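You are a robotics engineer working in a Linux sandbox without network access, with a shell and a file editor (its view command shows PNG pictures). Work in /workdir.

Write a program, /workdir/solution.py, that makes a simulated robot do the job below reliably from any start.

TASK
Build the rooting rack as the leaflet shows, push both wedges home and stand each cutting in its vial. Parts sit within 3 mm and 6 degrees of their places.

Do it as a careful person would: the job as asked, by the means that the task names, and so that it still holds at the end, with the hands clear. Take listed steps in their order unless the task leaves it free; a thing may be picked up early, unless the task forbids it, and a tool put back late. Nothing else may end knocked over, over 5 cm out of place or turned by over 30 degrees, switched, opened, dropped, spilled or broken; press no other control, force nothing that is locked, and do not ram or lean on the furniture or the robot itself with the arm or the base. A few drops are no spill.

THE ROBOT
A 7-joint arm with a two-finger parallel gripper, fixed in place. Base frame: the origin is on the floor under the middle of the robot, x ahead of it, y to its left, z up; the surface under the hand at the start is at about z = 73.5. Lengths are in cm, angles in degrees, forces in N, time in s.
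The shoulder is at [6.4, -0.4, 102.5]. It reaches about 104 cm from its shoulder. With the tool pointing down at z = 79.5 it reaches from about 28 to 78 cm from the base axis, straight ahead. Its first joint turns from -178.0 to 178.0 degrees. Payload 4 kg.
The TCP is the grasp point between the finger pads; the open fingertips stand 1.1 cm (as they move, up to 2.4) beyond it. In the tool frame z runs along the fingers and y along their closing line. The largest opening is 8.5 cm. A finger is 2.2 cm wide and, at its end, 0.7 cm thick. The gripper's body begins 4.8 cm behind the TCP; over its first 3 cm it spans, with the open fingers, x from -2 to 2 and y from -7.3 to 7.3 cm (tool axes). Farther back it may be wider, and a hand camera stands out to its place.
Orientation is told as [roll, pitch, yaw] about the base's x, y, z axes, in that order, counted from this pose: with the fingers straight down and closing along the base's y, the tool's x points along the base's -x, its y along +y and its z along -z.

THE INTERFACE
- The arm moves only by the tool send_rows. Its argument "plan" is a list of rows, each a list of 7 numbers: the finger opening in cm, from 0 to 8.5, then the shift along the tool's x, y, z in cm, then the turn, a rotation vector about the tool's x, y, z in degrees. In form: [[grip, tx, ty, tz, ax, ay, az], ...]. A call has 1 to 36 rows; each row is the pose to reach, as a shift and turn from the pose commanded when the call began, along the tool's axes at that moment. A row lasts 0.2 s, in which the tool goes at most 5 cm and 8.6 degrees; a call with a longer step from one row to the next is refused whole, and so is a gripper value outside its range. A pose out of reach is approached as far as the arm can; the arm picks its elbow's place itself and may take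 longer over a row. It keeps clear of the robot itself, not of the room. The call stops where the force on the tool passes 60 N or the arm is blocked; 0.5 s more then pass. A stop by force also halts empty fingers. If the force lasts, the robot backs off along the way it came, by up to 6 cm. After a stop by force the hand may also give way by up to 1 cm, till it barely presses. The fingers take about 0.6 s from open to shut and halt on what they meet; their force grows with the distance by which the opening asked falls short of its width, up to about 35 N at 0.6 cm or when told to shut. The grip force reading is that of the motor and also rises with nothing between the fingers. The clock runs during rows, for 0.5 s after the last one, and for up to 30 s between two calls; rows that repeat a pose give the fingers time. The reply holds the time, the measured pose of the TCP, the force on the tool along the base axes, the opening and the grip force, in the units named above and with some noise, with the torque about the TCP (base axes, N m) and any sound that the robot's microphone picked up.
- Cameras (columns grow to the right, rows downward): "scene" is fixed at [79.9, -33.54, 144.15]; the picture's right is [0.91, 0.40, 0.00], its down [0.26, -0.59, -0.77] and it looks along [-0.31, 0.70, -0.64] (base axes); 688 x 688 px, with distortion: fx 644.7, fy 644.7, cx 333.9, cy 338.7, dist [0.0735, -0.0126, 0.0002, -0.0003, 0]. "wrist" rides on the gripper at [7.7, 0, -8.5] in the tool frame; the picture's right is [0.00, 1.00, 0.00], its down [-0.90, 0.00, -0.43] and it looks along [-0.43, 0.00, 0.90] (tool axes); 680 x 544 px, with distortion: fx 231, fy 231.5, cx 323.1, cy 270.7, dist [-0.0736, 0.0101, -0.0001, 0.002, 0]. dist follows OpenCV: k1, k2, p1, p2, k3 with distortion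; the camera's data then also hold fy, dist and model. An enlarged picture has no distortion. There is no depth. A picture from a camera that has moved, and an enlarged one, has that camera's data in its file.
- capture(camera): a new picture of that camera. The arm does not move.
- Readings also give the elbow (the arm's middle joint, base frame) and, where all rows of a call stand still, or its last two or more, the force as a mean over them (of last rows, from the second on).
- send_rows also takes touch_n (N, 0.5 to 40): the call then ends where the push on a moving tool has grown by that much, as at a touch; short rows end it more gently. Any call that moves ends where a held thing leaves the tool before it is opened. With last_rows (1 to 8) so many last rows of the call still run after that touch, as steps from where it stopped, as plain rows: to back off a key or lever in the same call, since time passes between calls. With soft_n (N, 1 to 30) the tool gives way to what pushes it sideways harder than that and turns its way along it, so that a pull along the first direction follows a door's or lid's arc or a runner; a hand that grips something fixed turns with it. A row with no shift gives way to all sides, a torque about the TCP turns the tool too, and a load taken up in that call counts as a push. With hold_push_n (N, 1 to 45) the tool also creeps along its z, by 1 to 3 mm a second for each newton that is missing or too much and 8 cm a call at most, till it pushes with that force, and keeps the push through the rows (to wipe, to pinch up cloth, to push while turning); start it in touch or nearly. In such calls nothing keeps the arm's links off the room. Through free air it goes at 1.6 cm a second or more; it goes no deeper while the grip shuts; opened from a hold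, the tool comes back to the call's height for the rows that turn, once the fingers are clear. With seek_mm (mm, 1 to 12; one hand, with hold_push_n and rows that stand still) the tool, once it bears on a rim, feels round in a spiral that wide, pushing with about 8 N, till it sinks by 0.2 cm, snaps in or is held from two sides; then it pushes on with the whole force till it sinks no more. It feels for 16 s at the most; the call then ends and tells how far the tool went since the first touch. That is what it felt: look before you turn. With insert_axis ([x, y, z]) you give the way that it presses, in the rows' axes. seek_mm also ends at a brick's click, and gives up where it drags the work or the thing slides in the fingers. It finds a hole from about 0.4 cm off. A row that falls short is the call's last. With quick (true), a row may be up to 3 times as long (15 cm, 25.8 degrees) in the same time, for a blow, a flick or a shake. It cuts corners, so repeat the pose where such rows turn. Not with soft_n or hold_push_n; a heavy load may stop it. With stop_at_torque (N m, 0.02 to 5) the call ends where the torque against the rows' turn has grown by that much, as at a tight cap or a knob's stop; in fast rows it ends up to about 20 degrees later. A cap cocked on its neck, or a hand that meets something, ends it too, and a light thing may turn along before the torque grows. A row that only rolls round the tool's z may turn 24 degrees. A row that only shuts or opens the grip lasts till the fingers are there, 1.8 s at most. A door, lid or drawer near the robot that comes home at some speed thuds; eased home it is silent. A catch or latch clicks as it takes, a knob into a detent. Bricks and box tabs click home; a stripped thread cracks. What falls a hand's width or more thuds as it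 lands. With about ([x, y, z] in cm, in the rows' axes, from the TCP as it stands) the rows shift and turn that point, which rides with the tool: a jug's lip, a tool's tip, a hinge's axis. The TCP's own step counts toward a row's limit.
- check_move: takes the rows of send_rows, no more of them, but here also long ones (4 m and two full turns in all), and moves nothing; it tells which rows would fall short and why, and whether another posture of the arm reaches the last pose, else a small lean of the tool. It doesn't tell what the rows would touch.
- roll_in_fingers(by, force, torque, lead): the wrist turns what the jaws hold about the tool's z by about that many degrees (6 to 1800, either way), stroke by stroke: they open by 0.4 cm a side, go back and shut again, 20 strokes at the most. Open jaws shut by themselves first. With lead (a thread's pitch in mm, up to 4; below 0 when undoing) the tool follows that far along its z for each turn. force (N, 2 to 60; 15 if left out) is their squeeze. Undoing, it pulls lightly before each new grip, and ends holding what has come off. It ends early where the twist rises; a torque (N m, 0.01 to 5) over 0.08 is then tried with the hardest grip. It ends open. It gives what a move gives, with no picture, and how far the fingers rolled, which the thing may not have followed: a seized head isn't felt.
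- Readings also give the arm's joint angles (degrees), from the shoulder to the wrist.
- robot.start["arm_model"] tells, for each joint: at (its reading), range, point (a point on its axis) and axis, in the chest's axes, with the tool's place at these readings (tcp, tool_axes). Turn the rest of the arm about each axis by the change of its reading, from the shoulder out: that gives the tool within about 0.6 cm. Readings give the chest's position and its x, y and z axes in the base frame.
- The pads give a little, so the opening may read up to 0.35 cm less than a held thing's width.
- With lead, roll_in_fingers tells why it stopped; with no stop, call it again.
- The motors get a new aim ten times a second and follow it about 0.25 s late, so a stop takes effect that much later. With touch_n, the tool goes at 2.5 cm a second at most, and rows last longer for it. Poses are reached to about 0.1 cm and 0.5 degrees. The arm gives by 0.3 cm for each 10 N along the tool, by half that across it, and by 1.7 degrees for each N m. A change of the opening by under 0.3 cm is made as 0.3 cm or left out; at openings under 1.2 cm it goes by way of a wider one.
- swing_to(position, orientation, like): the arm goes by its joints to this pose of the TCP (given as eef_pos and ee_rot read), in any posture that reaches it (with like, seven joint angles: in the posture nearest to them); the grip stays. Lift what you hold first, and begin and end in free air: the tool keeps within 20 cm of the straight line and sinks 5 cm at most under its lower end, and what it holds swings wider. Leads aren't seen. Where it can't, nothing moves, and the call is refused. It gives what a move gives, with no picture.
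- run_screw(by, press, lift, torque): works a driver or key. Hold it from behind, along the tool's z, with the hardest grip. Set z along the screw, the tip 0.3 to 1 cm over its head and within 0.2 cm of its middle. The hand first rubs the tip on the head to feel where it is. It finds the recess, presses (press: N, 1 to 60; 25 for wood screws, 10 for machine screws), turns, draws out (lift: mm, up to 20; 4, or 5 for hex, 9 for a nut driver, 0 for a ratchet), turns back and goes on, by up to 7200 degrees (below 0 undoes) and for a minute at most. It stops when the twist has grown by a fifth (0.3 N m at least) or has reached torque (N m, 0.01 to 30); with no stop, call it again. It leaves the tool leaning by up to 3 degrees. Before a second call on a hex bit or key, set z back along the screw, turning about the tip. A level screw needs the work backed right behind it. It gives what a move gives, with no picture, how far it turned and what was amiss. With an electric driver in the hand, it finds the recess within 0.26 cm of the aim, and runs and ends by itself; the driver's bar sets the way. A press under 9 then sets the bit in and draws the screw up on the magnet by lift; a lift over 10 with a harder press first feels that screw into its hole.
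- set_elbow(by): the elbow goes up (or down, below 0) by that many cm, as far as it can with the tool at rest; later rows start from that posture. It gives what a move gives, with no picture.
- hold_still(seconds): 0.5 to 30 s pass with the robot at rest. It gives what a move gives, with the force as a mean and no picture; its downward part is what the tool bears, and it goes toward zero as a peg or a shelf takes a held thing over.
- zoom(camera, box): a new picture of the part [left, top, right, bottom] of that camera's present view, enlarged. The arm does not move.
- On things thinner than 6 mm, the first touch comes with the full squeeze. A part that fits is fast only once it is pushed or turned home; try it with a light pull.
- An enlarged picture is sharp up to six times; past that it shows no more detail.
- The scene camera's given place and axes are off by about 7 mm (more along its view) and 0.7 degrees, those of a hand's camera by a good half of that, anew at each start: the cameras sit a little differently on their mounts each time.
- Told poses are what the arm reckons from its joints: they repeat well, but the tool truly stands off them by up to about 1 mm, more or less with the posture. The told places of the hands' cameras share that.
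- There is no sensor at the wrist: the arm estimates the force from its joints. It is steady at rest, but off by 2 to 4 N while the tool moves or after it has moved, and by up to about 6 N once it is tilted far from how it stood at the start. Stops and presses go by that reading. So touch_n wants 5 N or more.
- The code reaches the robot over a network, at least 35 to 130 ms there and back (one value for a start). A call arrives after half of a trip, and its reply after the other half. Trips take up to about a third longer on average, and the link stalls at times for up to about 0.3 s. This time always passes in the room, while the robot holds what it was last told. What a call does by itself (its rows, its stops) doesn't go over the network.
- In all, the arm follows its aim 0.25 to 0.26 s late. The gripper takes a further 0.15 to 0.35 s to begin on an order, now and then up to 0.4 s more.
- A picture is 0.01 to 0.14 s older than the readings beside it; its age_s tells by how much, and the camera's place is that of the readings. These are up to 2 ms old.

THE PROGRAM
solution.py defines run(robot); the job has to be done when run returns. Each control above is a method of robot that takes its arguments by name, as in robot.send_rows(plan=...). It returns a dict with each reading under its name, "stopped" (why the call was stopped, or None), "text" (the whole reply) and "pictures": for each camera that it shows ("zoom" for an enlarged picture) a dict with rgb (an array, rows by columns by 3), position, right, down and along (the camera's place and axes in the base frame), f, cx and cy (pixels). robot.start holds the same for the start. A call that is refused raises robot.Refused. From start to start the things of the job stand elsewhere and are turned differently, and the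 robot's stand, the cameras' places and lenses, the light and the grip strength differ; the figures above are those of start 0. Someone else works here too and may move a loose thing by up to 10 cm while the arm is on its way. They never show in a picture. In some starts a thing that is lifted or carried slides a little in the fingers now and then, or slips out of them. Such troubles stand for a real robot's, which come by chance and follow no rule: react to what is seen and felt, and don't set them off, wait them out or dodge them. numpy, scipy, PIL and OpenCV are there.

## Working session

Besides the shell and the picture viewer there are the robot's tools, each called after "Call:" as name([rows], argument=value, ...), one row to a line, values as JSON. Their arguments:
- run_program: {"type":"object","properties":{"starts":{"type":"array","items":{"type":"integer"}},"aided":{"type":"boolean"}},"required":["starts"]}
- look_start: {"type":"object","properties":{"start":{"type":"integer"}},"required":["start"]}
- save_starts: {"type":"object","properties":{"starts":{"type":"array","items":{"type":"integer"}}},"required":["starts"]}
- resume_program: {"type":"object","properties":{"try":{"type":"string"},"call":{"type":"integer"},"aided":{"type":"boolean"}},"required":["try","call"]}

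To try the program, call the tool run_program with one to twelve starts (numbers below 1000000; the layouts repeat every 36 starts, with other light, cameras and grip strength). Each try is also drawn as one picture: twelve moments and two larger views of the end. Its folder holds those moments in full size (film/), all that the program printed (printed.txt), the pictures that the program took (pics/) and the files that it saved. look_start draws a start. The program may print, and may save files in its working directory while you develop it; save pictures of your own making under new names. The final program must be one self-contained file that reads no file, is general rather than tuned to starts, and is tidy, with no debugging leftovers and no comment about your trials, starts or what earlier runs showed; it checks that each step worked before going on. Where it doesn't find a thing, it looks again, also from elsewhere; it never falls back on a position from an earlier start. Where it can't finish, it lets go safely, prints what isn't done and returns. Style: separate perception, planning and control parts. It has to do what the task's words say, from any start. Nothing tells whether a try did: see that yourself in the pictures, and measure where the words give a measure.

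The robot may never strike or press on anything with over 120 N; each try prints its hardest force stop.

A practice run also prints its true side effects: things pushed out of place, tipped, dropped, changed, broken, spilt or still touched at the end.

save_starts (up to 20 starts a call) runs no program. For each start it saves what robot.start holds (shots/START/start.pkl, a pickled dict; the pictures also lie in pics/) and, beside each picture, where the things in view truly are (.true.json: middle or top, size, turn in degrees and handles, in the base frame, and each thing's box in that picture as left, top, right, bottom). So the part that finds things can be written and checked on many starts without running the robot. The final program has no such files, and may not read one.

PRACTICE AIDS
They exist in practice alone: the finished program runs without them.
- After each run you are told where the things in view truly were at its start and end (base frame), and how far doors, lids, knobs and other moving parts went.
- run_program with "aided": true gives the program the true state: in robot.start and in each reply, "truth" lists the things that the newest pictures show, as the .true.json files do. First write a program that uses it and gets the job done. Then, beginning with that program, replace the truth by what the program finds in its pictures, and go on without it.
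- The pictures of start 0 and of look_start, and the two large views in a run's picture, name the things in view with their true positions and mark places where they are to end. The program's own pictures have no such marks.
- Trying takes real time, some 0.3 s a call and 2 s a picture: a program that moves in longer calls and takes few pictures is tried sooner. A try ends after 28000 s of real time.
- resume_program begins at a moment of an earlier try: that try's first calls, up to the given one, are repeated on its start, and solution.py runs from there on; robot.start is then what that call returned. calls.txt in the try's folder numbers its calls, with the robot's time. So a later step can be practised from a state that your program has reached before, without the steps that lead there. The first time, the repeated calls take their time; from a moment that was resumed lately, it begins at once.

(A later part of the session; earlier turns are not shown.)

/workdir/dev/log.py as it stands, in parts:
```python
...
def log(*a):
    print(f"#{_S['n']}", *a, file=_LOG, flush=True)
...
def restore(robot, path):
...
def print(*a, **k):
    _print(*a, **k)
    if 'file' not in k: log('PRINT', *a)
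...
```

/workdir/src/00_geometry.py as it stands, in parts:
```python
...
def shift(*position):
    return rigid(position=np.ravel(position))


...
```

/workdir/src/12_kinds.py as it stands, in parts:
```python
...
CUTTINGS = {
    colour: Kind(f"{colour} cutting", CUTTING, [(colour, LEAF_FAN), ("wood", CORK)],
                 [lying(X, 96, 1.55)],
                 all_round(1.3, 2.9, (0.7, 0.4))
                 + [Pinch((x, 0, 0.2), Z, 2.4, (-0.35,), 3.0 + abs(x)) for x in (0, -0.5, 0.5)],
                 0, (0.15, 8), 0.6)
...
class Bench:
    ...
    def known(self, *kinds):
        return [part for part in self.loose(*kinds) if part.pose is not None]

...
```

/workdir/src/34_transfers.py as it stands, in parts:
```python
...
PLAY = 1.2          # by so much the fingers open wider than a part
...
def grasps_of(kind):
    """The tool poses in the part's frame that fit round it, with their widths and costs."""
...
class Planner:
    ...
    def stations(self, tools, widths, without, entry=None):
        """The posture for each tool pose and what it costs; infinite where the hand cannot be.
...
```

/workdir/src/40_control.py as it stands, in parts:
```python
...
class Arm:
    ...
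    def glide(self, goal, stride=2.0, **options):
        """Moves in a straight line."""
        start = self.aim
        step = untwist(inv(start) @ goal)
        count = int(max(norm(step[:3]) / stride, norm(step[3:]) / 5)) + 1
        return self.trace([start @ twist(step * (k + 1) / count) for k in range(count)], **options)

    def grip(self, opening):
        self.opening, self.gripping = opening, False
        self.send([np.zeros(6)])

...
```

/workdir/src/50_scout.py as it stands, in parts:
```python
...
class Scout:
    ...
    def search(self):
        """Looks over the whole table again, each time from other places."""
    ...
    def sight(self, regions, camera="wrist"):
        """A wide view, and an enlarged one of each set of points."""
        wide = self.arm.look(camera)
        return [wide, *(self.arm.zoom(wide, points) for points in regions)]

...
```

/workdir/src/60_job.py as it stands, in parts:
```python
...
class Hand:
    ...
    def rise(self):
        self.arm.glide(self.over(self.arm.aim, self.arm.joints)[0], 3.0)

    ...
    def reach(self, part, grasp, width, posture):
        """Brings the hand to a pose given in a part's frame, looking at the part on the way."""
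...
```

```bash
cd /workdir; grep -v "^ *fit\|^ *held" runs/029_start20/log.txt | cut -c1-220 | tail -120
```

```text
#547  fit follow_rack rack [544, 545, 547] [ 0.02  0.07  0.    0.    0.   -0.1 ] s0.56 at [ 0.02  0.08 -0.  ]
#547  fit at_rack rack [544] [-0.04 -0.05 -0.    0.   -0.    0.  ] s0.65 at [-0.05  0.04  0.02]
#547  fit at_rack rack [545] [ 0.04 -0.09  0.   -0.   -0.    0.  ] s0.44 at [0.02 0.09 0.03]
#547  fit at_rack rack [547] [-0.03 -0.04 -0.    0.    0.   -0.  ] s0.59 at [0.01 0.04 0.04]
#547  held CUTTING [544, 545, 547] [-0.01 -0.02 -0.02  0.    0.05  0.  ] s0.56 at [ 3.13  0.01 17.66]
#548   send_ n2  t698 [ 3.68 -1.56 19.18] F [ 1.4  2.4 -0.9] g 2.16 9.7 
#549   send_ n27 {'touch_n': 6} t704 [ 3.7  -1.57 14.16] F [-0.6  2.3  3.1] g 2.16 9.6 
#553  fit follow_rack rack [550, 551, 553] [ 0.03  0.05  0.    0.    0.   -0.04] s0.57 at [0.03 0.05 0.  ]
#553  fit follow_rack rack [550, 551, 553] [ 0.03  0.05  0.    0.    0.   -0.04] s0.57 at [0.03 0.05 0.  ]
#553  fit at_rack rack [550] [ 0.05 -0.05  0.    0.    0.   -0.  ] s0.58 at [0.04 0.06 0.02]
#553  fit at_rack rack [551] [ 0.04 -0.04 -0.   -0.   -0.   -0.  ] s0.70 at [0.03 0.04 0.02]
#553  fit at_rack rack [553] [-0.03 -0.03 -0.    0.    0.   -0.  ] s0.58 at [-0.    0.03  0.02]
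#553  held CUTTING [550, 551, 553] [ 0.01 -0.03 -0.01  0.    0.01  0.01] s0.63 at [ 3.22  0.02 11.86]
#554   send_ n1  t706 [ 3.69 -1.56 14.07] F [ 0.3  2.5 -0.5] g 4.08 0.1 
#555   send_ n4  t707 [ 4.37 -4.08 15.61] F [ 1.   2.3 -0.6] g 4.08 0.1 
#559  fit follow_rack rack [556, 557, 559] [ 0.01  0.07  0.    0.    0.   -0.03] s0.60 at [0.01 0.07 0.  ]
#559  fit follow_rack rack [556, 557, 559] [ 0.01  0.07  0.    0.    0.   -0.03] s0.60 at [0.01 0.07 0.  ]
#559  fit at_rack rack [556] [ 0.03 -0.09  0.   -0.   -0.    0.  ] s0.68 at [0.01 0.08 0.04]
#559  fit at_rack rack [557] [ 0.08 -0.08  0.   -0.   -0.   -0.  ] s0.60 at [0.06 0.09 0.04]
#559  fit at_rack rack [559] [-0.05 -0.03 -0.    0.    0.   -0.  ] s0.57 at [-0.01  0.05  0.03]
#559  fit check_seated CUTTING [556, 557, 559] [-0.02 -0.01  0.02  0.02 -0.02  0.  ] s0.48 at [ 3.22  0.02 11.82]
#559  fit check_seated CUTTING [556, 557, 559] [-0.08  0.01  0.05 -0.19 -0.    0.  ] s0.57 at [ 3.28  0.01 11.85]
#559  share bears_out red cutting 0.38
#559 SEATED red cutting [0.09 0.19]
#560   send_ n1  t708 [ 4.34 -4.05 15.58] F [ 1.   2.3 -0.8] g 4.08 0.0 
#560 STEP red cutting real 944
#560 STEP yellow cutting real 944
#560 PLAN yellow cutting ('yellow cutting', array([29.55,  4.95,  1.65]), '>', array([-40.  , -13.49,   1.55]), False, np.float64(2.9), 14, 15, np.float64(1.6))
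#561   send_ n1  t721 [ 4.35 -4.04 15.58] F [ 1.   2.3 -0.9] g 4.08 0.0 
#562   send_ n12  t725 [ 29.92 -16.81  25.05] F [ 1.1  3.6 -1.4] g 4.08 0.0 
#563   swing n0  t729 [28.21  5.33 15.32] F [-0.4  1.1  1.1] g 4.08 0.0 
#565  fit confirm CUTTING [564, 565] [ 0.02  0.01  0.04 -0.   -2.31  0.49] s0.72 at [29.54  4.96  1.67]
#565  fit confirm CUTTING [564, 565] [ 0.02  0.01  0.04  0.   -2.32  0.49] s0.72 at [29.54  4.96  1.67]
#565  share bears_out yellow cutting 0.84
#566   send_ n5 {'touch_n': 8.0} t734 [28.27  5.27  5.84] F [-0.4  1.   1.3] g 4.08 0.2 
#568  fit confirm CUTTING [567, 568] [-0.01  0.   -0.01  0.    0.2  -0.06] s0.70 at [29.54  4.95  1.66]
#568  fit confirm CUTTING [567, 568] [ 0.03 -0.01 -0.07  0.    0.11 -0.11] s0.65 at [29.52  4.98  1.6 ]
#568  share bears_out yellow cutting 0.82
#569   send_ n2 {'touch_n': 8.0} t735 [28.31  5.29  3.46] F [0.9 1.6 1.7] g 4.08 0.0 
#570   send_ n1  t737 [28.24  5.24  3.42] F [1.4 2.1 2.8] g 2.2 10.2 
#571   send_ n4  t739 [28.31  5.2   4.88] F [1.1 0.9 1.5] g 2.2 9.5 
#572   send_ n4  t740 [28.25  5.27 16.02] F [0.4 0.6 1.7] g 2.2 9.3 
#573   swing n0  t743 [ 2.45 20.51 29.13] F [0.4 2.3 0.7] g 2.2 9.7 
#574   swing n0  t746 [-39.47 -14.63  15.84] F [-1.1  0.9  1.1] g 2.2 9.7 
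#578  held CUTTING [575, 576, 578] [ 0.01  0.02  0.05  0.   -0.05  0.02] s0.58 at [-39.96 -13.48  14.02]
#579   send_ n6 {'touch_n': 8.0} t752 [-39.51 -14.64   5.33] F [-0.8  1.5  1.4] g 2.2 9.3 
#580   send_ n10 {'touch_n': 6} t755 [-39.51 -14.66   3.36] F [-0.3  0.1  1.1] g 2.2 9.7 
#581   send_ n1  t756 [-39.51 -14.64   3.35] F [-0.1  0.   1. ] g 4.12 0.0 
#582   send_ n4  t757 [-38.75 -14.45   6.29] F [-1.3  1.3  0.6] g 4.12 0.1 
#583   send_ n4  t759 [-38.7  -14.42  15.49] F [-0.6  0.6  1.1] g 4.12 0.0 
#583 STEP yellow cutting real 1014
#583 PLAN yellow cutting ('yellow cutting', array([-40.  , -13.49,   1.55]), '>', array([ 9.6,  0. , 11.8]), True, np.float64(2.9), 36, 60, np.float64(4.5))
#584   send_ n1  t760 [-38.71 -14.41  15.44] F [-0.6  0.6  1.1] g 4.12 0.0 
#585   swing n0  t764 [-35.26 -20.41  20.26] F [0.3 0.8 0.5] g 4.12 0.0 
#586   swing n0  t766 [-39.97 -15.91  14.94] F [-0.1  1.5  1.1] g 4.12 0.1 
#588  fit confirm CUTTING [587, 588] [ 0.02  0.11 -0.21 -0.    2.22 -0.46] s0.69 at [-39.88 -13.51   1.36]
#588  fit confirm CUTTING [587, 588] [ 0.02  0.12 -0.21 -0.    2.22 -0.46] s0.69 at [-39.88 -13.51   1.37]
#588  share bears_out yellow cutting 0.83
#588 PRINT yellow cutting: no room for the fingers at the yellow cutting
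#589   send_ n1  t768 [-39.99 -15.92  14.97] F [-0.2  1.5  1.1] g 4.12 0.0 
#589 STEP yellow cutting real 1021
#589 PLAN yellow cutting ('yellow cutting', array([-39.88, -13.51,   1.36]), '>', array([ 9.6,  0. , 11.8]), True, np.float64(2.9), 28, 70, np.float64(6.2))
#590   send_ n1  t768 [-39.99 -15.92  14.96] F [-0.1  1.6  1. ] g 4.12 0.0 
#591   swing n0  t770 [-39.9  -15.74  14.95] F [0.4 1.5 0.9] g 4.12 0.1 
#593  fit confirm CUTTING [592, 593] [-0.1   0.02 -0.11 -0.    0.24 -0.03] s0.70 at [-39.86 -13.41   1.25]
#593  fit confirm CUTTING [592, 593] [-0.1   0.02 -0.12 -0.    0.28 -0.03] s0.70 at [-39.86 -13.41   1.25]
#593  share bears_out yellow cutting 0.84
#593 PRINT yellow cutting: no room for the fingers at the yellow cutting
#594   send_ n1  t771 [-39.9  -15.75  14.95] F [0.3 1.6 1. ] g 4.12 0.1 
#594 STEP yellow cutting real 1025
#594 PLAN yellow cutting ('yellow cutting', array([-39.86, -13.41,   1.25]), '>', array([ 9.6,  0. , 11.8]), True, np.float64(2.9), 18, 80, np.float64(9.1))
#595   send_ n1  t772 [-39.9  -15.75  14.95] F [0.3 1.4 1.1] g 4.12 0.0 
#596   send_ n1  t773 [-39.89 -15.8   17.02] F [0.5 0.8 1. ] g 4.12 0.1 
#597   swing n0  t782 [-39.89 -15.32  14.96] F [-0.1  1.8  1.1] g 4.12 0.1 
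#599  fit confirm CUTTING [598, 599] [ 0.3  -0.01 -0.05  0.   -0.61 -0.08] s0.73 at [-39.88 -13.72   1.2 ]
#599  fit confirm CUTTING [598, 599] [ 0.3  -0.01 -0.08 -0.   -0.57 -0.08] s0.74 at [-39.88 -13.72   1.17]
#599  share bears_out yellow cutting 0.89
#600   send_ n5 {'touch_n': 8.0} t786 [-39.9  -15.58   5.41] F [0.4 1.8 1.8] g 4.12 0.0 
#602  fit confirm CUTTING [601, 602] [-0.01  0.02  0.17  0.   -0.46  0.05] s0.68 at [-39.85 -13.71   1.36]
#602  fit confirm CUTTING [601, 602] [-0.01  0.02  0.17  0.   -0.46  0.06] s0.68 at [-39.85 -13.71   1.36]
#602  share bears_out yellow cutting 0.87
#603   send_ n2 {'touch_n': 8.0} t788 [-39.82 -15.63   3.03] F [0.2 1.3 1.3] g 4.12 0.1 
#604   send_ n1  t789 [-39.8  -15.64   3.06] F [0.5 0.9 2.3] g 2.24 7.3 
#605   send_ n3  t791 [-39.85 -15.57   4.56] F [-0.2  1.5  1.4] g 2.2 8.8 
#606   send_ n4  t792 [-39.9  -15.63  16.02] F [-0.4  1.7  0.4] g 2.2 8.8 
#607   swing n0  t798 [-3.75  9.96 43.44] F [-1.9  1.5 -0.3] g 2.2 8.5 
#608   send_ n10  t800 [10.9  -1.43 20.9 ] F [-2.   4.  -1.5] g 2.2 8.2 
#612  held CUTTING [609, 610, 612] [ 0.27 -0.04 -0.44  0.01  2.59  0.01] s0.78 at [ 9.94 -0.42 19.04]
#613   send_ n1 {'touch_n': 8.0} t802 [10.6  -1.05 19.45] F [-1.7  1.7 -1.5] g 2.2 8.4 
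#617  fit follow_rack rack [614, 615, 617] [ 0.09  0.09  0.    0.    0.   -0.06] s0.55 at [0.09 0.1  0.  ]
#617  fit follow_rack rack [614, 615, 617] [ 0.1   0.09  0.    0.    0.   -0.05] s0.56 at [0.1 0.1 0. ]
#617  fit at_rack rack [614] [-0.05  0.04 -0.   -0.    0.   -0.  ] s0.65 at [0.03 0.04 0.04]
#617  fit at_rack rack [615] [-0.07  0.03 -0.    0.   -0.   -0.  ] s0.55 at [0.05 0.05 0.03]
#617  fit at_rack rack [617] [-0.01 -0.08 -0.    0.   -0.    0.  ] s0.60 at [0.03 0.03 0.06]
#617  held CUTTING [614, 615, 617] [-0.03  0.1   0.02 -0.01 -0.12  0.06] s0.72 at [ 9.5  -0.03 17.69]
#618   send_ n2  t804 [10.73 -0.96 18.64] F [-0.8  2.4 -0.4] g 2.2 8.7 
#619   send_ n27 {'touch_n': 6} t810 [10.68 -0.97 13.55] F [-2.   2.5  2.5] g 2.2 9.4 
#623  fit follow_rack rack [620, 621, 623] [ 0.01  0.05  0.    0.    0.   -0.17] s0.56 at [0.01 0.08 0.  ]
#623  fit follow_rack rack [620, 621, 623] [ 0.02  0.05  0.    0.    0.   -0.19] s0.56 at [0.02 0.08 0.  ]
#623  fit at_rack rack [620] [-0.03  0.05  0.    0.    0.   -0.  ] s0.67 at [0.04 0.01 0.05]
#623  fit at_rack rack [621] [-0.08  0.03  0.    0.    0.   -0.  ] s0.46 at [0.06 0.05 0.03]
#623  fit at_rack rack [623] [-0.01 -0.08 -0.    0.   -0.    0.  ] s0.56 at [0.04 0.03 0.06]
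#623  held CUTTING [620, 621, 623] [-0.01  0.03  0.01  0.   -0.08  0.  ] s0.58 at [ 9.56  0.03 11.79]
#624   send_ n1  t813 [10.68 -1.01 13.47] F [-0.6  2.8 -1.6] g 4.12 0.1 
#625   send_ n4  t815 [12.75 -3.01 13.88] F [-2.   3.3 -1.4] g 4.12 0.0 
#629  fit follow_rack rack [626, 627, 629] [ 0.03  0.05  0.    0.    0.   -0.29] s0.60 at [0.03 0.1  0.  ]
#629  fit follow_rack rack [626, 627, 629] [ 0.04  0.05  0.    0.    0.   -0.33] s0.60 at [0.04 0.1  0.  ]
#629  fit at_rack rack [626] [-0.03  0.03 -0.    0.    0.    0.  ] s0.70 at [0.03 0.01 0.03]
#629  fit at_rack rack [627] [-0.03  0.02 -0.    0.   -0.    0.  ] s0.44 at [0.03 0.02 0.02]
#629  fit at_rack rack [629] [-0.01 -0.07 -0.    0.   -0.    0.  ] s0.56 at [0.03 0.03 0.06]
#629  fit check_seated CUTTING [626, 627, 629] [-0.02 -0.02 -0.01 -0.02 -0.04  0.  ] s0.58 at [ 9.6   0.02 11.79]
#629  fit check_seated CUTTING [626, 627, 629] [-0.06 -0.01 -0.04  0.08 -0.66 -0.  ] s0.59 at [ 9.63  0.05 11.76]
#629  share bears_out yellow cutting 0.74
#629 SEATED yellow cutting [0.03 0.04]
#630   send_ n3  t817 [12.83 -3.11 21.23] F [-1.8  1.5 -0.2] g 4.12 0.0 
#630 STEP yellow cutting real 1088
#631   send_ n1  t818 [12.82 -3.1  21.24] F [-1.7  1.6 -0.1] g 4.12 0.0 
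#632   send_ n3  t819 [12.82 -3.14 29.22] F [-1.1  3.3 -2.2] g 4.12 0.0 
#632 PRINT Not done: nothing
#632 PRINT calls 632 real 1089 t 819.3
```

```bash
cd /workdir; cat > dev/lg <<'E'
#!/bin/bash
# lg RUN from to [all]
awk -v a=$2 -v b=$3 '{n=substr($1,2)+0; if(n>=a&&n<=b)print}' /workdir/runs/$1/log.txt | if [ -z "$4" ]; then grep -v " fit follow_rack\| fit at_rack\| share \|STEP"; else cat; fi | sed 's/np.float64//g; s/array//g; s/  */ /g' | cut -c1-170
E
chmod +x dev/lg; for r in 029_start20 029_start18 029_start42 029_start9 024_start19; do echo == $r; grep "PLAN.*cutting" runs/$r/log.txt | sed 's/np.float64//g; s/array//g; s/  */ /g' | cut -c1-150 | head -24; done
```

```text
== 029_start20
#403 PLAN purple cutting ('purple cutting', ([30.91, -3.65, 1.49]), '>', ([-40. , -13.49, 1.55]), False, (2.4), 2, 6, (6.8))
#426 PLAN purple cutting ('purple cutting', ([-40. , -13.49, 1.55]), '>', ([-9.6, 0. , 11.8]), True, (2.9), 36, 60, (4.5))
#462 PLAN green cutting ('green cutting', ([ 31.08, -19.72, 1.6 ]), '>', ([-40. , -13.49, 1.55]), False, (2.4), 12, 12, (4.0))
#485 PLAN green cutting ('green cutting', ([-40. , -13.49, 1.55]), '>', ([-3.2, 0. , 11.8]), True, (2.9), 36, 60, (4.5))
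#522 PLAN red cutting ('red cutting', ([ 13.72, -10.18, 1.62]), '>', ([ 3.2, 0. , 11.8]), True, (2.9), 38, 60, (4.6))
#560 PLAN yellow cutting ('yellow cutting', ([29.55, 4.95, 1.65]), '>', ([-40. , -13.49, 1.55]), False, (2.9), 14, 15, (1.6))
#583 PLAN yellow cutting ('yellow cutting', ([-40. , -13.49, 1.55]), '>', ([ 9.6, 0. , 11.8]), True, (2.9), 36, 60, (4.5))
#589 PLAN yellow cutting ('yellow cutting', ([-39.88, -13.51, 1.36]), '>', ([ 9.6, 0. , 11.8]), True, (2.9), 28, 70, (6.2))
#594 PLAN yellow cutting ('yellow cutting', ([-39.86, -13.41, 1.25]), '>', ([ 9.6, 0. , 11.8]), True, (2.9), 18, 80, (9.1))
== 029_start18
#517 PLAN purple cutting ('green cutting', ([ 20.21, -20.88, 1.68]), '>', ([ 13.82, -15.26, 1.55]), False, (2.9), 15, 15, (2.5))
#538 PLAN purple cutting ('purple cutting', ([ 29.46, -20.5 , 1.83]), '>', ([-9.6, 0. , 11.8]), True, (2.9), 43, 70, (7.4))
#544 PLAN purple cutting ('purple cutting', ([ 29.63, -20.58, 1.75]), '>', ([-38.18, -5.26, 1.55]), False, (2.9), 4, 14, (0.5))
#567 PLAN purple cutting ('purple cutting', ([-38.18, -5.26, 1.55]), '>', ([-9.6, 0. , 11.8]), True, (2.9), 36, 60, (4.6))
#603 PLAN green cutting ('green cutting', ([ 13.82, -15.26, 1.55]), '>', ([-3.2, 0. , 11.8]), True, (2.9), 26, 70, (6.1))
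#639 PLAN nudge red cutting [28.52 -6.86 1.56] [-0.62 2.21 0. ]
#672 PLAN nudge red cutting [28.22 -5.68 1.43] [-1.78 -1.45 0. ]
#702 PLAN red cutting ('red cutting', ([27.92, -5.96, 1.42]), '>', ([-13.82, -15.26, 1.55]), False, (2.4), 1, 6, (6.2))
#725 PLAN red cutting ('red cutting', ([-13.82, -15.26, 1.55]), '>', ([ 3.41, -0.02, 11.8 ]), True, (2.9), 36, 60, (4.7))
#761 PLAN yellow cutting ('yellow cutting', ([32.52, 0.29, 1.52]), '>', ([ 9.54, 0.06, 11.8 ]), True, (2.9), 36, 60, (4.6))
== 029_start42
#497 PLAN purple cutting ('purple cutting', ([35.67, -9.14, 1.51]), '>', ([40. , -3.49, 1.55]), False, (2.4), 10, 12, (4.0))
#520 PLAN purple cutting ('purple cutting', ([40. , -3.49, 1.55]), '>', ([-9.6, 0. , 11.8]), True, (2.9), 36, 60, (4.7))
#556 PLAN green cutting ('green cutting', ([ 41.09, -17.8 , 1.75]), '>', ([-3.2, 0. , 11.8]), True, (2.9), 35, 70, (8.0))
#596 PLAN red cutting ('red cutting', ([ 23.95, -19.33, 1.6 ]), '>', ([ 40. , -13.49, 1.55]), False, (2.4), 14, 12, (4.6))
#618 PLAN red cutting ('red cutting', ([ 40. , -13.49, 1.55]), '>', ([ 3.2, 0. , 11.8]), True, (2.9), 36, 60, (4.9))
#627 PLAN red cutting ('red cutting', ([ 39.87, -13.7 , 1.19]), '>', ([ 3.2, 0. , 11.8]), True, (2.9), 17, 80, (10.0))
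#633 PLAN red cutting ('red cutting', ([ 39.87, -13.8 , 0.96]), '>', ([ 40. , -13.49, 1.55]), False, (2.9), 1, 4, (0.6))
#655 PLAN red cutting ('red cutting', ([ 40. , -13.49, 1.55]), '>', ([ 3.2, 0. , 11.8]), True, (2.9), 36, 60, (4.9))
#664 PLAN red cutting ('red cutting', ([ 40. , -13.85, 1.2 ]), '>', ([ 3.2, 0. , 11.8]), True, (2.9), 26, 70, (7.1))
#669 PLAN red cutting ('red cutting', ([ 40.01, -13.88, 0.91]), '>', ([ 40. , -13.49, 1.55]), False, (2.9), 2, 4, (0.8))
#675 PLAN red cutting ('red cutting', ([ 39.98, -13.4 , 0.66]), '>', ([ 40. , -13.49, 1.55]), False, (2.4), 8, 6, (3.1))
#684 PLAN red cutting ('red cutting', ([ 39.52, -13.81, 0.9 ]), '>', ([ 40. , -13.49, 1.55]), False, (2.9), 1, 4, (1.0))
#689 PLAN red cutting ('red cutting', ([ 39.98, -13.36, 0.73]), '>', ([ 40. , -13.49, 1.55]), False, (2.4), 13, 12, (3.2))
#698 PLAN red cutting ('red cutting', ([ 40.54, -13.68, 0.99]), '>', ([ 40. , -13.49, 1.55]), False, (2.9), 1, 4, (0.6))
#703 PLAN red cutting ('red cutting', ([ 39.96, -13.36, 0.8 ]), '>', ([-36.74, -5.82, 1.55]), False, (2.4), 13, 12, (4.5))
#726 PLAN red cutting ('red cutting', ([-36.74, -5.82, 1.55]), '>', ([ 3.2, 0. , 11.8]), True, (2.9), 36, 60, (4.6))
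#738 PLAN red cutting ('red cutting', ([-36.55, -6.11, 1.25]), '>', ([ 3.2, 0. , 11.8]), True, (2.9), 25, 70, (6.1))
#743 PLAN red cutting ('red cutting', ([-36.55, -6.03, 1.15]), '>', ([ 3.2, 0. , 11.8]), True, (2.9), 16, 80, (10.4))
#780 PLAN yellow cutting ('yellow cutting', ([29.05, -4.82, 1.63]), '>', ([-36.74, -5.82, 1.55]), False, (2.4), 8, 6, (5.0))
#810 PLAN yellow cutting ('yellow cutting', ([-36.74, -5.82, 1.55]), '>', ([ 9.6, 0. , 11.8]), True, (2.9), 36, 60, (4.7))
#822 PLAN yellow cutting ('yellow cutting', ([-37.41, -5.72, 1.27]), '>', ([ 9.6, 0. , 11.8]), True, (2.9), 25, 70, (6.1))
#827 PLAN yellow cutting ('yellow cutting', ([-37.39, -5.76, 0.93]), '>', ([ 40. , -13.49, 1.55]), False, (2.9), 2, 4, (1.3))
#833 PLAN yellow cutting ('yellow cutting', ([-37.46, -5.94, 0.83]), '>', ([-36.74, -5.82, 1.55]), False, (2.4), 11, 6, (3.1))
#842 PLAN yellow cutting ('yellow cutting', ([-36.89, -5.82, 0.85]), '>', ([ 40. , -13.49, 1.55]), False, (2.9), 1, 4, (1.9))
== 029_start9
#170 PLAN left wedge ('green cutting', ([ 0.75, -10.01, 1.62]), '>', ([ 11.49, -12. , 1.55]), False, (2.9), 2, 4, (0.1))
#551 PLAN purple cutting ('purple cutting', ([38.18, -3.92, 1.49]), '>', ([-9.6, 0. , 11.8]), True, (2.9), 20, 80, (10.0))
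#587 PLAN green cutting ('green cutting', ([ 11.49, -12. , 1.55]), '>', ([-3.2, 0. , 11.8]), True, (2.9), 36, 60, (4.9))
#625 PLAN red cutting ('red cutting', ([28.55, -7.76, 1.62]), '>', ([36.18, 3.26, 1.55]), False, (2.4), 7, 6, (5.8))
#647 PLAN red cutting ('red cutting', ([36.18, 3.26, 1.55]), '>', ([ 3.2, 0. , 11.8]), True, (2.9), 36, 60, (4.8))
#656 PLAN red cutting ('red cutting', ([36.08, 3.2 , 1.17]), '>', ([ 3.2, 0. , 11.8]), True, (2.9), 24, 70, (6.5))
#661 PLAN red cutting ('red cutting', ([36.05, 3.18, 1.04]), '>', ([36.18, 0.74, 1.55]), False, (2.9), 2, 4, (0.8))
#683 PLAN red cutting ('red cutting', ([36.18, 0.74, 1.55]), '>', ([ 3.2, 0. , 11.8]), True, (2.9), 36, 60, (4.6))
#692 PLAN red cutting ('red cutting', ([35.9 , 0.69, 0.96]), '>', ([36.18, 0.74, 1.55]), False, (2.9), 4, 4, (0.6))
#698 PLAN red cutting ('red cutting', ([36.08, 0.57, 0.77]), '>', ([36.18, 3.26, 1.55]), False, (2.4), 5, 6, (3.3))
#707 PLAN red cutting ('red cutting', ([35.7 , 0.29, 0.87]), '>', ([36.18, 0.74, 1.55]), False, (2.9), 2, 4, (1.1))
#712 PLAN red cutting ('red cutting', ([36.09, 0.64, 0.77]), '>', ([36.18, 3.26, 1.55]), False, (2.4), 11, 12, (4.5))
#722 PLAN red cutting ('red cutting', ([36.24, 1.34, 0.74]), '>', ([36.18, 3.26, 1.55]), False, (2.4), 8, 6, (5.0))
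#731 PLAN red cutting ('red cutting', ([36.28, 1.35, 0.62]), '>', ([36.18, 3.26, 1.55]), False, (2.4), 6, 6, (5.3))
#741 PLAN red cutting ('red cutting', ([35.75, 0.28, 0.69]), '>', ([36.18, 3.26, 1.55]), False, (2.4), 13, 12, (6.0))
#750 PLAN red cutting ('red cutting', ([35.9 , 0.46, 0.65]), '>', ([36.18, 3.26, 1.55]), False, (2.4), 13, 12, (6.5))
#759 PLAN red cutting ('red cutting', ([36.43, 1.44, 0.71]), '>', ([36.18, 3.26, 1.55]), False, (2.4), 9, 6, (7.0))
#768 PLAN red cutting ('red cutting', ([36.37, 1.32, 0.73]), '>', ([36.18, 3.26, 1.55]), False, (2.4), 8, 6, (7.4))
#778 PLAN red cutting ('red cutting', ([35.93, 0.39, 0.69]), '>', ([36.18, 3.26, 1.55]), False, (2.4), 13, 12, (8.0))
== 024_start19
#437 PLAN purple cutting ('purple cutting', ([36.14, 3.65, 1.53]), '>', ([-9.67, -0.02, 11.8 ]), True, (2.9), 33, 60, (4.5))
#474 PLAN green cutting ('green cutting', ([-6.14, -8.14, 1.61]), '>', ([ 18.51, -20. , 1.55]), False, (2.9), 15, 15, (0.9))
#497 PLAN green cutting ('green cutting', ([ 18.51, -20. , 1.55]), '>', ([-3.27, 0.02, 11.8 ]), True, (2.9), 36, 60, (4.5))
#534 PLAN red cutting ('red cutting', ([ 31.97, -12.27, 1.63]), '>', ([-18.51, -20. , 1.55]), False, (2.4), 7, 6, (4.3))
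#557 PLAN red cutting ('red cutting', ([-18.51, -20. , 1.55]), '>', ([ 3.13, 0.06, 11.8 ]), True, (2.9), 36, 60, (4.6))
#593 PLAN yellow cutting ('yellow cutting', ([ 35.96, -18.57, 1.62]), '>', ([ 18.51, -20. , 1.55]), False, (2.4), 12, 12, (3.3))
#615 PLAN yellow cutting ('yellow cutting', ([ 18.51, -20. , 1.55]), '>', ([ 9.53, 0.1 , 11.8 ]), True, (2.9), 36, 60, (4.5))
```

```bash
cd /workdir; dev/lg 029_start20 403 436; echo; dev/lg 024_start19 534 560; cat runs/029_start20/printed.txt | tail -12; cat runs/024_start19/printed.txt | tail; ls runs/029_start20/pics | head; grep -n "" runs/029_start20/calls.txt | sed -n '403,416p' | cut -c1-200
```

```text
#403 send_ n1 t467 [ 8.94 -0.42 14.96] F [-0.1 1.8 0.7] g 3.96 0.1 
#403 PLAN purple cutting ('purple cutting', ([30.91, -3.65, 1.49]), '>', ([-40. , -13.49, 1.55]), False, (2.4), 2, 6, (6.8))
#404 send_ n1 t480 [ 8.94 -0.42 14.94] F [-0.4 1.6 0.6] g 3.56 0.1 
#405 swing n0 t485 [30.65 -4.29 16.78] F [-0.8 0.5 0.4] g 3.56 0.0 
#406 send_ n2 t486 [31.08 -3.57 14.76] F [-0.8 1.2 1. ] g 3.56 0.0 
#408 fit confirm CUTTING [407, 408] [-0.02 -0.01 0.05 -0. 0.87 -0.42] s0.74 at [30.89 -3.65 1.55]
#408 fit confirm CUTTING [407, 408] [-0.02 -0.02 0.05 -0. 0.87 -0.43] s0.74 at [30.89 -3.65 1.55]
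#409 send_ n5 {'touch_n': 8.0} t490 [31.35 -3.22 6.81] F [-0.6 1.8 1.4] g 3.56 0.0 
#411 fit confirm CUTTING [410, 411] [-0.01 0.02 0. -0. 0.09 -0.04] s0.74 at [30.89 -3.63 1.55]
#411 fit confirm CUTTING [410, 411] [-0.01 0.02 0. -0. 0.1 -0.04] s0.74 at [30.89 -3.63 1.55]
#412 send_ n2 {'touch_n': 8.0} t492 [31.33 -3.28 4.31] F [-0.4 0.4 1. ] g 3.56 0.0 
#413 send_ n1 t493 [31.33 -3.28 4.34] F [-0.4 0.4 1.4] g 1.96 18.2 
#414 send_ n3 t494 [31.3 -3.23 5.74] F [-0.4 1.5 0.5] g 1.76 13.2 
#415 send_ n4 t496 [30.98 -3.8 16.55] F [-0.1 0.8 0.2] g 1.68 11.5 
#416 swing n0 t501 [-24.74 -5.27 27.21] F [-0.4 0.6 1.4] g 1.68 11.9 
#417 swing n0 t505 [-39.43 -14.02 16.74] F [0.6 2. 0.6] g 1.68 11.2 
#421 held CUTTING [418, 419, 421] [ 0.02 -0.01 0.09 -0.01 0.08 0.01] s0.60 at [-39.92 -13.57 13.94]
#422 send_ n6 {'touch_n': 8.0} t511 [-39.47 -13.95 6.26] F [0.6 0.5 1.4] g 1.68 11.4 
#423 send_ n10 {'touch_n': 6} t514 [-39.5 -13.94 4.35] F [-0.4 1.3 1.9] g 1.68 11.5 
#424 send_ n1 t515 [-39.49 -13.95 4.35] F [-0.3 1.1 1.7] g 3.6 0.1 
#425 send_ n4 t516 [-39.55 -14.26 7.4 ] F [-0.9 1.2 0.4] g 3.6 0.2 
#426 send_ n3 t517 [-39.49 -14.32 15.06] F [-0.1 0.4 -0.1] g 3.6 0.1 
#426 PLAN purple cutting ('purple cutting', ([-40. , -13.49, 1.55]), '>', ([-9.6, 0. , 11.8]), True, (2.9), 36, 60, (4.5))
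#427 send_ n1 t519 [-39.5 -14.31 15.07] F [-0.1 0.4 0. ] g 4.12 0.1 
#428 send_ n2 t520 [-39.58 -14.32 19.17] F [-0.4 1. 0.9] g 4.12 0.1 
#429 swing n0 t531 [-40. -15.9 15. ] F [ 0.4 2.2 -0.6] g 4.12 0.0 
#431 fit confirm CUTTING [430, 431] [ 0.06 -0. 0.01 0. -8.27 0.21] s0.65 at [-40. -13.54 1.47]
#431 fit confirm CUTTING [430, 431] [ 0.06 -0. 0.02 0. -8.28 0.21] s0.64 at [-40. -13.55 1.47]
#432 send_ n5 {'touch_n': 8.0} t536 [-39.99 -15.75 5.76] F [0.2 1.9 1.2] g 4.12 0.1 
#434 fit confirm CUTTING [433, 434] [-0.19 0.02 -0.05 -0. 3.71 0.07] s0.64 at [-39.99 -13.35 1.46]
#434 fit confirm CUTTING [433, 434] [-0.23 0.02 -0.07 -0. 3.9 0.07] s0.65 at [-39.99 -13.31 1.44]
#435 send_ n2 {'touch_n': 8.0} t537 [-39.97 -15.65 3.08] F [ 0.6 1.4 -0.7] g 4.12 0.0 
#436 send_ n1 t539 [-39.96 -15.66 3.09] F [ 0.6 1.5 -0.4] g 2.12 10.5 

#534 send_ n1 t617 [-2.27 -4.06 15.51] F [ 1.7 -0.7 1.7] g 4.12 0.1 
#534 PLAN red cutting ('red cutting', ([ 31.97, -12.27, 1.63]), '>', ([-18.51, -20. , 1.55]), False, (2.4), 7, 6, (4.3))
#535 send_ n1 t630 [-2.27 -4.06 15.52] F [ 1.6 -0.6 1.8] g 3.64 0.1 
#536 send_ n1 t631 [-2.14 -4.04 17.4 ] F [2.3 1. 1.4] g 3.64 0.1 
#537 swing n0 t635 [ 26.58 -12.77 17.74] F [-0. 2. -0.3] g 3.64 0.1 
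#538 swing n0 t640 [ 32.51 -12.16 15.06] F [-0.3 1.3 1. ] g 3.64 0.0 
#540 fit confirm CUTTING [539, 540] [-0.02 -0.05 -0.02 -0. 1.06 -0.22] s0.82 at [ 31.96 -12.33 1.62]
#540 fit confirm CUTTING [539, 540] [-0.02 -0.06 -0.02 0. 1.07 -0.22] s0.82 at [ 31.96 -12.33 1.62]
#540 fit review CUTTING [539] [-0.02 -0.01 -0. 0. 1.18 -0.34] s0.81 at [ 35.97 -18.56 1.63]
#541 send_ n5 {'touch_n': 8.0} t644 [ 32.51 -12.29 6.76] F [-2.2 1.5 0.3] g 3.64 0.1 
#543 fit confirm CUTTING [542, 543] [-0.02 0.03 0.03 0. 0.61 -0.18] s0.75 at [ 31.94 -12.3 1.66]
#543 fit confirm CUTTING [542, 543] [-0.02 0.03 0.03 0. 0.62 -0.18] s0.76 at [ 31.94 -12.3 1.66]
#544 send_ n2 {'touch_n': 8.0} t645 [ 32.52 -12.19 4.33] F [-0.7 1.7 0.2] g 3.64 0.0 
#545 send_ n1 t646 [ 32.52 -12.27 4.33] F [-0.8 1.7 0.2] g 2.09 12.9 
#546 send_ n3 t648 [ 32.53 -12.28 5.81] F [-0.1 1.6 0.4] g 1.88 10.2 
#547 send_ n4 t650 [ 32.42 -12.35 17. ] F [0.6 0.4 0.4] g 1.83 9.5 
#548 swing n0 t654 [-18.09 -19.97 16.78] F [0.2 3.3 1.8] g 1.83 9.7 
#552 fit in_hand CUTTING [549, 550, 552] [ 0. 0.04 0.02 -0.02 0. 0.01] s0.58 at [-18.49 -19.97 14.05]
#552 fit in_hand CUTTING [549, 550, 552] [-0. 0.04 0.04 -0.04 -0. 0.01] s0.59 at [-18.49 -19.97 14.02]
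#553 send_ n6 {'touch_n': 8.0} t660 [-18.02 -19.99 5.2 ] F [0.3 0.1 1.3] g 1.83 9.4 
#554 send_ n5 {'touch_n': 6} t661 [-18.04 -19.95 4.28] F [-0.3 2.5 0.9] g 1.83 9.7 
#555 send_ n1 t662 [-18.04 -19.95 4.28] F [-0.2 2.3 0.3] g 3.6 0.1 
#556 send_ n4 t664 [-17.77 -19.92 7.28] F [0.3 1.3 1.4] g 3.6 0.1 
#557 send_ n3 t665 [-17.77 -19.99 15.07] F [-1. 1.8 1.3] g 3.6 0.0 
#557 PLAN red cutting ('red cutting', ([-18.51, -20. , 1.55]), '>', ([ 3.13, 0.06, 11.8 ]), True, (2.9), 36, 60, (4.6))
#558 send_ n1 t666 [-17.77 -19.99 15.02] F [-0.6 1.5 1.4] g 4.07 0.0 
#559 swing n0 t670 [-16.06 -19.99 18.94] F [-0.7 1.4 2.5] g 4.07 0.0 
#560 send_ n2 t671 [-16.05 -20. 14.92] F [0.6 0.7 3.2] g 4.07 0.0 
yellow cutting: no room for the fingers at the yellow cutting
yellow cutting: no room for the fingers at the yellow cutting
Not done: nothing
calls 632 real 1089 t 819.3
vial 1: the vial is not where it was
Not done: nothing
calls 654 real 881 t 785.6
000_scene.json
000_scene.png
000_wrist.json
000_wrist.png
001_scene.json
001_scene.png
002_zoom.json
002_zoom.png
003_zoom.json
003_zoom.png
403:403 466.9 s send_rows
404:404 480.2 s send_rows
405:405 484.8 s swing_to
406:406 485.9 s send_rows
407:407 485.9 s capture
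408:408 486.0 s zoom
409:409 489.9 s send_rows
410:410 489.9 s capture
411:411 490.0 s zoom
412:412 491.7 s send_rows
413:413 493.0 s send_rows
414:414 494.2 s send_rows
415:415 495.6 s send_rows
416:416 501.0 s swing_to
```

```bash
cd /workdir; cat > dev/gf.py <<'E'
import re,sys,glob
for r in sys.argv[1:]:
    print('==',r); cur=None; out=[]
    for l in open(f'runs/{r}/log.txt'):
        if ' PLAN ' in l:
            m=re.search(r"\('(\w+) cutting'.*np.float64\((2\.\d)\)",l)
            cur=[l.split()[0],m.group(1),m.group(2),[]] if m else None
            if 'nudge' in l: cur=[l.split()[0],l.split()[3],'nudge',[]]
            if cur: out.append(cur)
        m=re.search(r" g ([\d.]+) ([\d.]+)",l)
        if cur and m and float(m.group(2))>2: cur[3].append((float(m.group(1)),float(m.group(2))))
    for c in out:
        if c[3] or c[2]=='nudge': print(c[:3], c[3][:3], 'max',max([f for _,f in c[3]] or [0]))
E
python3 dev/gf.py 029_start20 029_start18 029_start42 029_start9 029_start2 024_start19
```

```text
== 029_start20
['#403', 'purple', '2.4'] [(1.96, 18.2), (1.76, 13.2), (1.68, 11.5)] max 18.2
['#426', 'purple', '2.9'] [(2.12, 10.5), (2.16, 8.2), (2.16, 7.8)] max 10.5
['#462', 'green', '2.4'] [(1.72, 12.1), (1.72, 10.7), (1.72, 11.0)] max 12.1
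['#485', 'green', '2.9'] [(2.2, 10.1), (2.2, 9.0), (2.2, 8.9)] max 10.1
['#522', 'red', '2.9'] [(2.16, 10.4), (2.16, 9.7), (2.16, 10.3)] max 10.4
['#560', 'yellow', '2.9'] [(2.2, 10.2), (2.2, 9.5), (2.2, 9.3)] max 10.2
['#594', 'yellow', '2.9'] [(2.24, 7.3), (2.2, 8.8), (2.2, 8.8)] max 9.4
== 029_start18
['#517', 'green', '2.5'] [(2.28, 9.6), (2.2, 9.3), (2.2, 9.3)] max 9.6
['#544', 'purple', '2.9'] [(2.2, 8.6), (2.2, 8.1), (2.2, 8.3)] max 8.9
['#567', 'purple', '2.9'] [(2.16, 9.7), (2.16, 9.2), (2.16, 9.7)] max 10.1
['#603', 'green', '2.9'] [(2.2, 8.8), (2.2, 9.0), (2.2, 8.4)] max 9.0
['#639', 'red', 'nudge'] [(0.0, 28.1), (0.0, 28.1), (0.0, 27.8)] max 28.4
['#672', 'red', 'nudge'] [(0.0, 28.2), (0.0, 28.0), (0.0, 28.3)] max 28.8
['#702', 'red', '2.4'] [(1.8, 16.7), (1.72, 10.2), (1.72, 10.1)] max 16.7
['#725', 'red', '2.9'] [(2.2, 9.8), (2.2, 8.9), (2.2, 9.0)] max 9.8
['#761', 'yellow', '2.9'] [(2.16, 10.1), (2.16, 9.2), (2.16, 9.2)] max 10.1
== 029_start42
['#288', 'wedge', 'nudge'] [(0.0, 27.7), (0.0, 27.2), (0.0, 27.4)] max 27.8
['#497', 'purple', '2.4'] [(1.98, 16.9), (1.75, 12.4), (1.71, 11.1)] max 16.9
['#520', 'purple', '2.9'] [(2.2, 10.6), (2.2, 9.2), (2.2, 8.8)] max 10.6
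['#556', 'green', '2.9'] [(2.24, 9.7), (2.24, 8.7), (2.24, 9.7)] max 9.7
['#596', 'red', '2.4'] [(1.98, 17.8), (1.79, 11.4), (1.75, 10.3)] max 17.8
['#633', 'red', '2.9'] [(2.28, 9.2), (2.24, 8.7), (2.24, 9.3)] max 9.3
['#703', 'red', '2.4'] [(1.79, 13.4), (1.71, 12.2), (1.71, 12.4)] max 13.4
['#743', 'red', '2.9'] [(2.28, 8.3), (2.28, 8.8), (2.28, 8.8)] max 9.0
['#780', 'yellow', '2.4'] [(1.94, 17.2), (1.75, 11.6), (1.75, 10.8)] max 17.2
== 029_start9
['#170', 'green', '2.9'] [(2.24, 9.9), (2.24, 8.9), (2.24, 9.1)] max 9.9
['#551', 'purple', '2.9'] [(2.21, 11.1), (2.24, 7.6), (2.24, 7.4)] max 11.1
['#587', 'green', '2.9'] [(2.24, 9.9), (2.24, 9.6), (2.24, 9.8)] max 9.9
['#625', 'red', '2.4'] [(1.87, 12.2), (1.79, 11.6), (1.77, 10.7)] max 12.2
['#661', 'red', '2.9'] [(2.37, 9.1), (2.24, 9.5), (2.24, 9.0)] max 9.5
['#778', 'red', '2.4'] [(1.95, 18.6), (1.77, 10.8), (1.77, 10.5)] max 18.6
== 029_start2
['#479', 'purple', 'nudge'] [(0.0, 29.8), (0.0, 29.9), (0.0, 30.0)] max 30.2
['#510', 'purple', '2.9'] [(2.04, 9.0)] max 9.0
== 024_start19
['#437', 'purple', '2.9'] [(2.32, 8.2), (2.32, 7.9), (2.32, 8.4)] max 8.5
['#474', 'green', '2.9'] [(2.37, 8.8), (2.37, 8.5), (2.37, 8.6)] max 8.8
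['#497', 'green', '2.9'] [(2.32, 9.5), (2.32, 8.8), (2.28, 9.5)] max 9.5
['#534', 'red', '2.4'] [(2.09, 12.9), (1.88, 10.2), (1.83, 9.5)] max 12.9
['#557', 'red', '2.9'] [(2.37, 9.1), (2.37, 8.5), (2.37, 8.0)] max 9.1
['#593', 'yellow', '2.4'] [(2.04, 13.5), (1.96, 11.5), (1.92, 10.0)] max 13.5
['#615', 'yellow', '2.9'] [(2.37, 8.2), (2.37, 8.7), (2.37, 8.0)] max 8.7
```

```bash
cd /workdir; cat > exp/g.py <<'E'

def main(robot):
    job = restore(robot, '/workdir/runs/029_start20/state403.pkl')
    arm, hand, pl, bench = job.arm, job.hand, job.planner, job.bench
    for colour, width, asked in (('purple', 2.4, 2.0), ('green', 2.4, 1.75), ('red', 2.9, 1.2), ('yellow', 2.9, 1.6)):
        part = bench.known(CUTTINGS[colour])[0]
        g, w, c = grasps_of(part.kind)
        q, cost = pl.stations(part.pose @ g, w, [part])
        k = np.argmin(np.where(w == width, cost + c, np.inf))
        try:
            hand.reach(part, g[k], width, q[k])
            arm.grip(asked); a = arm.width, arm.reading['grasp_force']
            arm.grip(asked); b = arm.width, arm.reading['grasp_force']
            t = arm.aim
            arm.glide(shift(1.5 * Z) @ t, 0.5); c = arm.width, arm.reading['grasp_force']
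            job.scout.sight([part.points])
            arm.glide(t, 0.3)
            arm.grip(width + PLAY)
            print(colour, asked, a, b, c)
        except Setback as e:
            print(colour, e)
        hand.rise()
E
dev/build.sh dev/log.py exp/g.py; cat dev/build.sh
```

```text
#!/bin/bash
cd /workdir
cat src/*.py "$@" > solution.py
python3 -c "import ast;ast.parse(open('solution.py').read())"
```

Call:
resume_program(try="029_start20", call=403)

```text
start 20: the program ran to its end; ended at 552 s after 67 calls; force stops 0; side effects: rack cutting2 broken; rack cutting3 broken; picture: runs/030_start20/film.png
truly, at the start (base frame, cm): side cheek middle [41.5, 57.0, 79.6], turned -45.0 degrees; locking wedge middle [20.9, 45.2, 75.4], turned -45.0 degrees; side cheek middle [73.3, 25.2, 79.6], turned -45.0 degrees; locking wedge middle [74.0, 0.8, 75.4], turned -14.0 degrees; top rail middle [43.9, 27.7, 76.1], turned -45.0 degrees; rooting vial middle [17.2, 50.3, 79.9], turned -103.0 degrees; tradescantia cutting middle [76.4, 14.3, 75.8], turned 34.0 degrees; rooting vial middle [31.2, 49.4, 79.9], turned -39.0 degrees; pothos cutting middle [65.2, 3.0, 75.8], turned 38.0 degrees; rooting vial middle [20.3, 55.4, 79.9], turned -118.0 degrees; coleus cutting middle [57.7, 24.1, 75.8], turned -128.0 degrees; rooting vial middle [24.6, 67.5, 79.9], turned 143.0 degrees; philodendron cutting middle [80.4, 24.3, 75.8], turned -170.0 degrees; slate sign middle [34.4, 65.5, 76.8], turned -45.0 degrees; work board middle [51.2, 34.9, 76.6], turned -45.0 degrees; rooting rack base middle [56.3, 40.1, 75.4], turned -45.0 degrees
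truly, at the end (base frame, cm): side cheek middle [46.6, 49.8, 80.2], turned -45.0 degrees; locking wedge middle [46.5, 50.0, 84.4], turned -45.0 degrees; side cheek middle [66.1, 30.3, 80.2], turned -45.0 degrees; locking wedge middle [66.3, 30.2, 84.4], turned 135.0 degrees; top rail middle [56.4, 40.1, 82.9], turned -45.0 degrees; rooting vial middle [58.7, 37.8, 80.7], turned -178.0 degrees; tradescantia cutting middle [76.5, 14.3, 75.8], turned 34.0 degrees; rooting vial middle [49.6, 46.9, 80.7], turned -39.0 degrees; pothos cutting middle [65.3, 3.0, 75.8], turned 38.0 degrees; rooting vial middle [54.1, 42.4, 80.7], turned -179.0 degrees; coleus cutting middle [58.2, 24.7, 75.7], turned -127.0 degrees; rooting vial middle [63.2, 33.3, 80.7], turned 67.0 degrees; philodendron cutting middle [80.0, 24.2, 75.7], turned -170.0 degrees; slate sign middle [53.8, 37.6, 77.2], turned -45.0 degrees; leaflet middle [77.7, 53.9, 86.8], turned -38.0 degrees; rooting rack base middle [56.3, 40.1, 75.4], turned -45.0 degrees
purple 2.0 (2.16, 8.6) (2.08, 4.9) (2.04, 3.7)
green 1.75 (1.96, 7.5) (1.92, 8.1) (1.92, 7.1)
red 1.2 (1.68, 19.0) (1.64, 16.9) (1.64, 16.6)
yellow 1.6 (1.96, 13.4) (1.96, 12.4) (1.96, 12.2)
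calls 470 real 497 t 552.5
```

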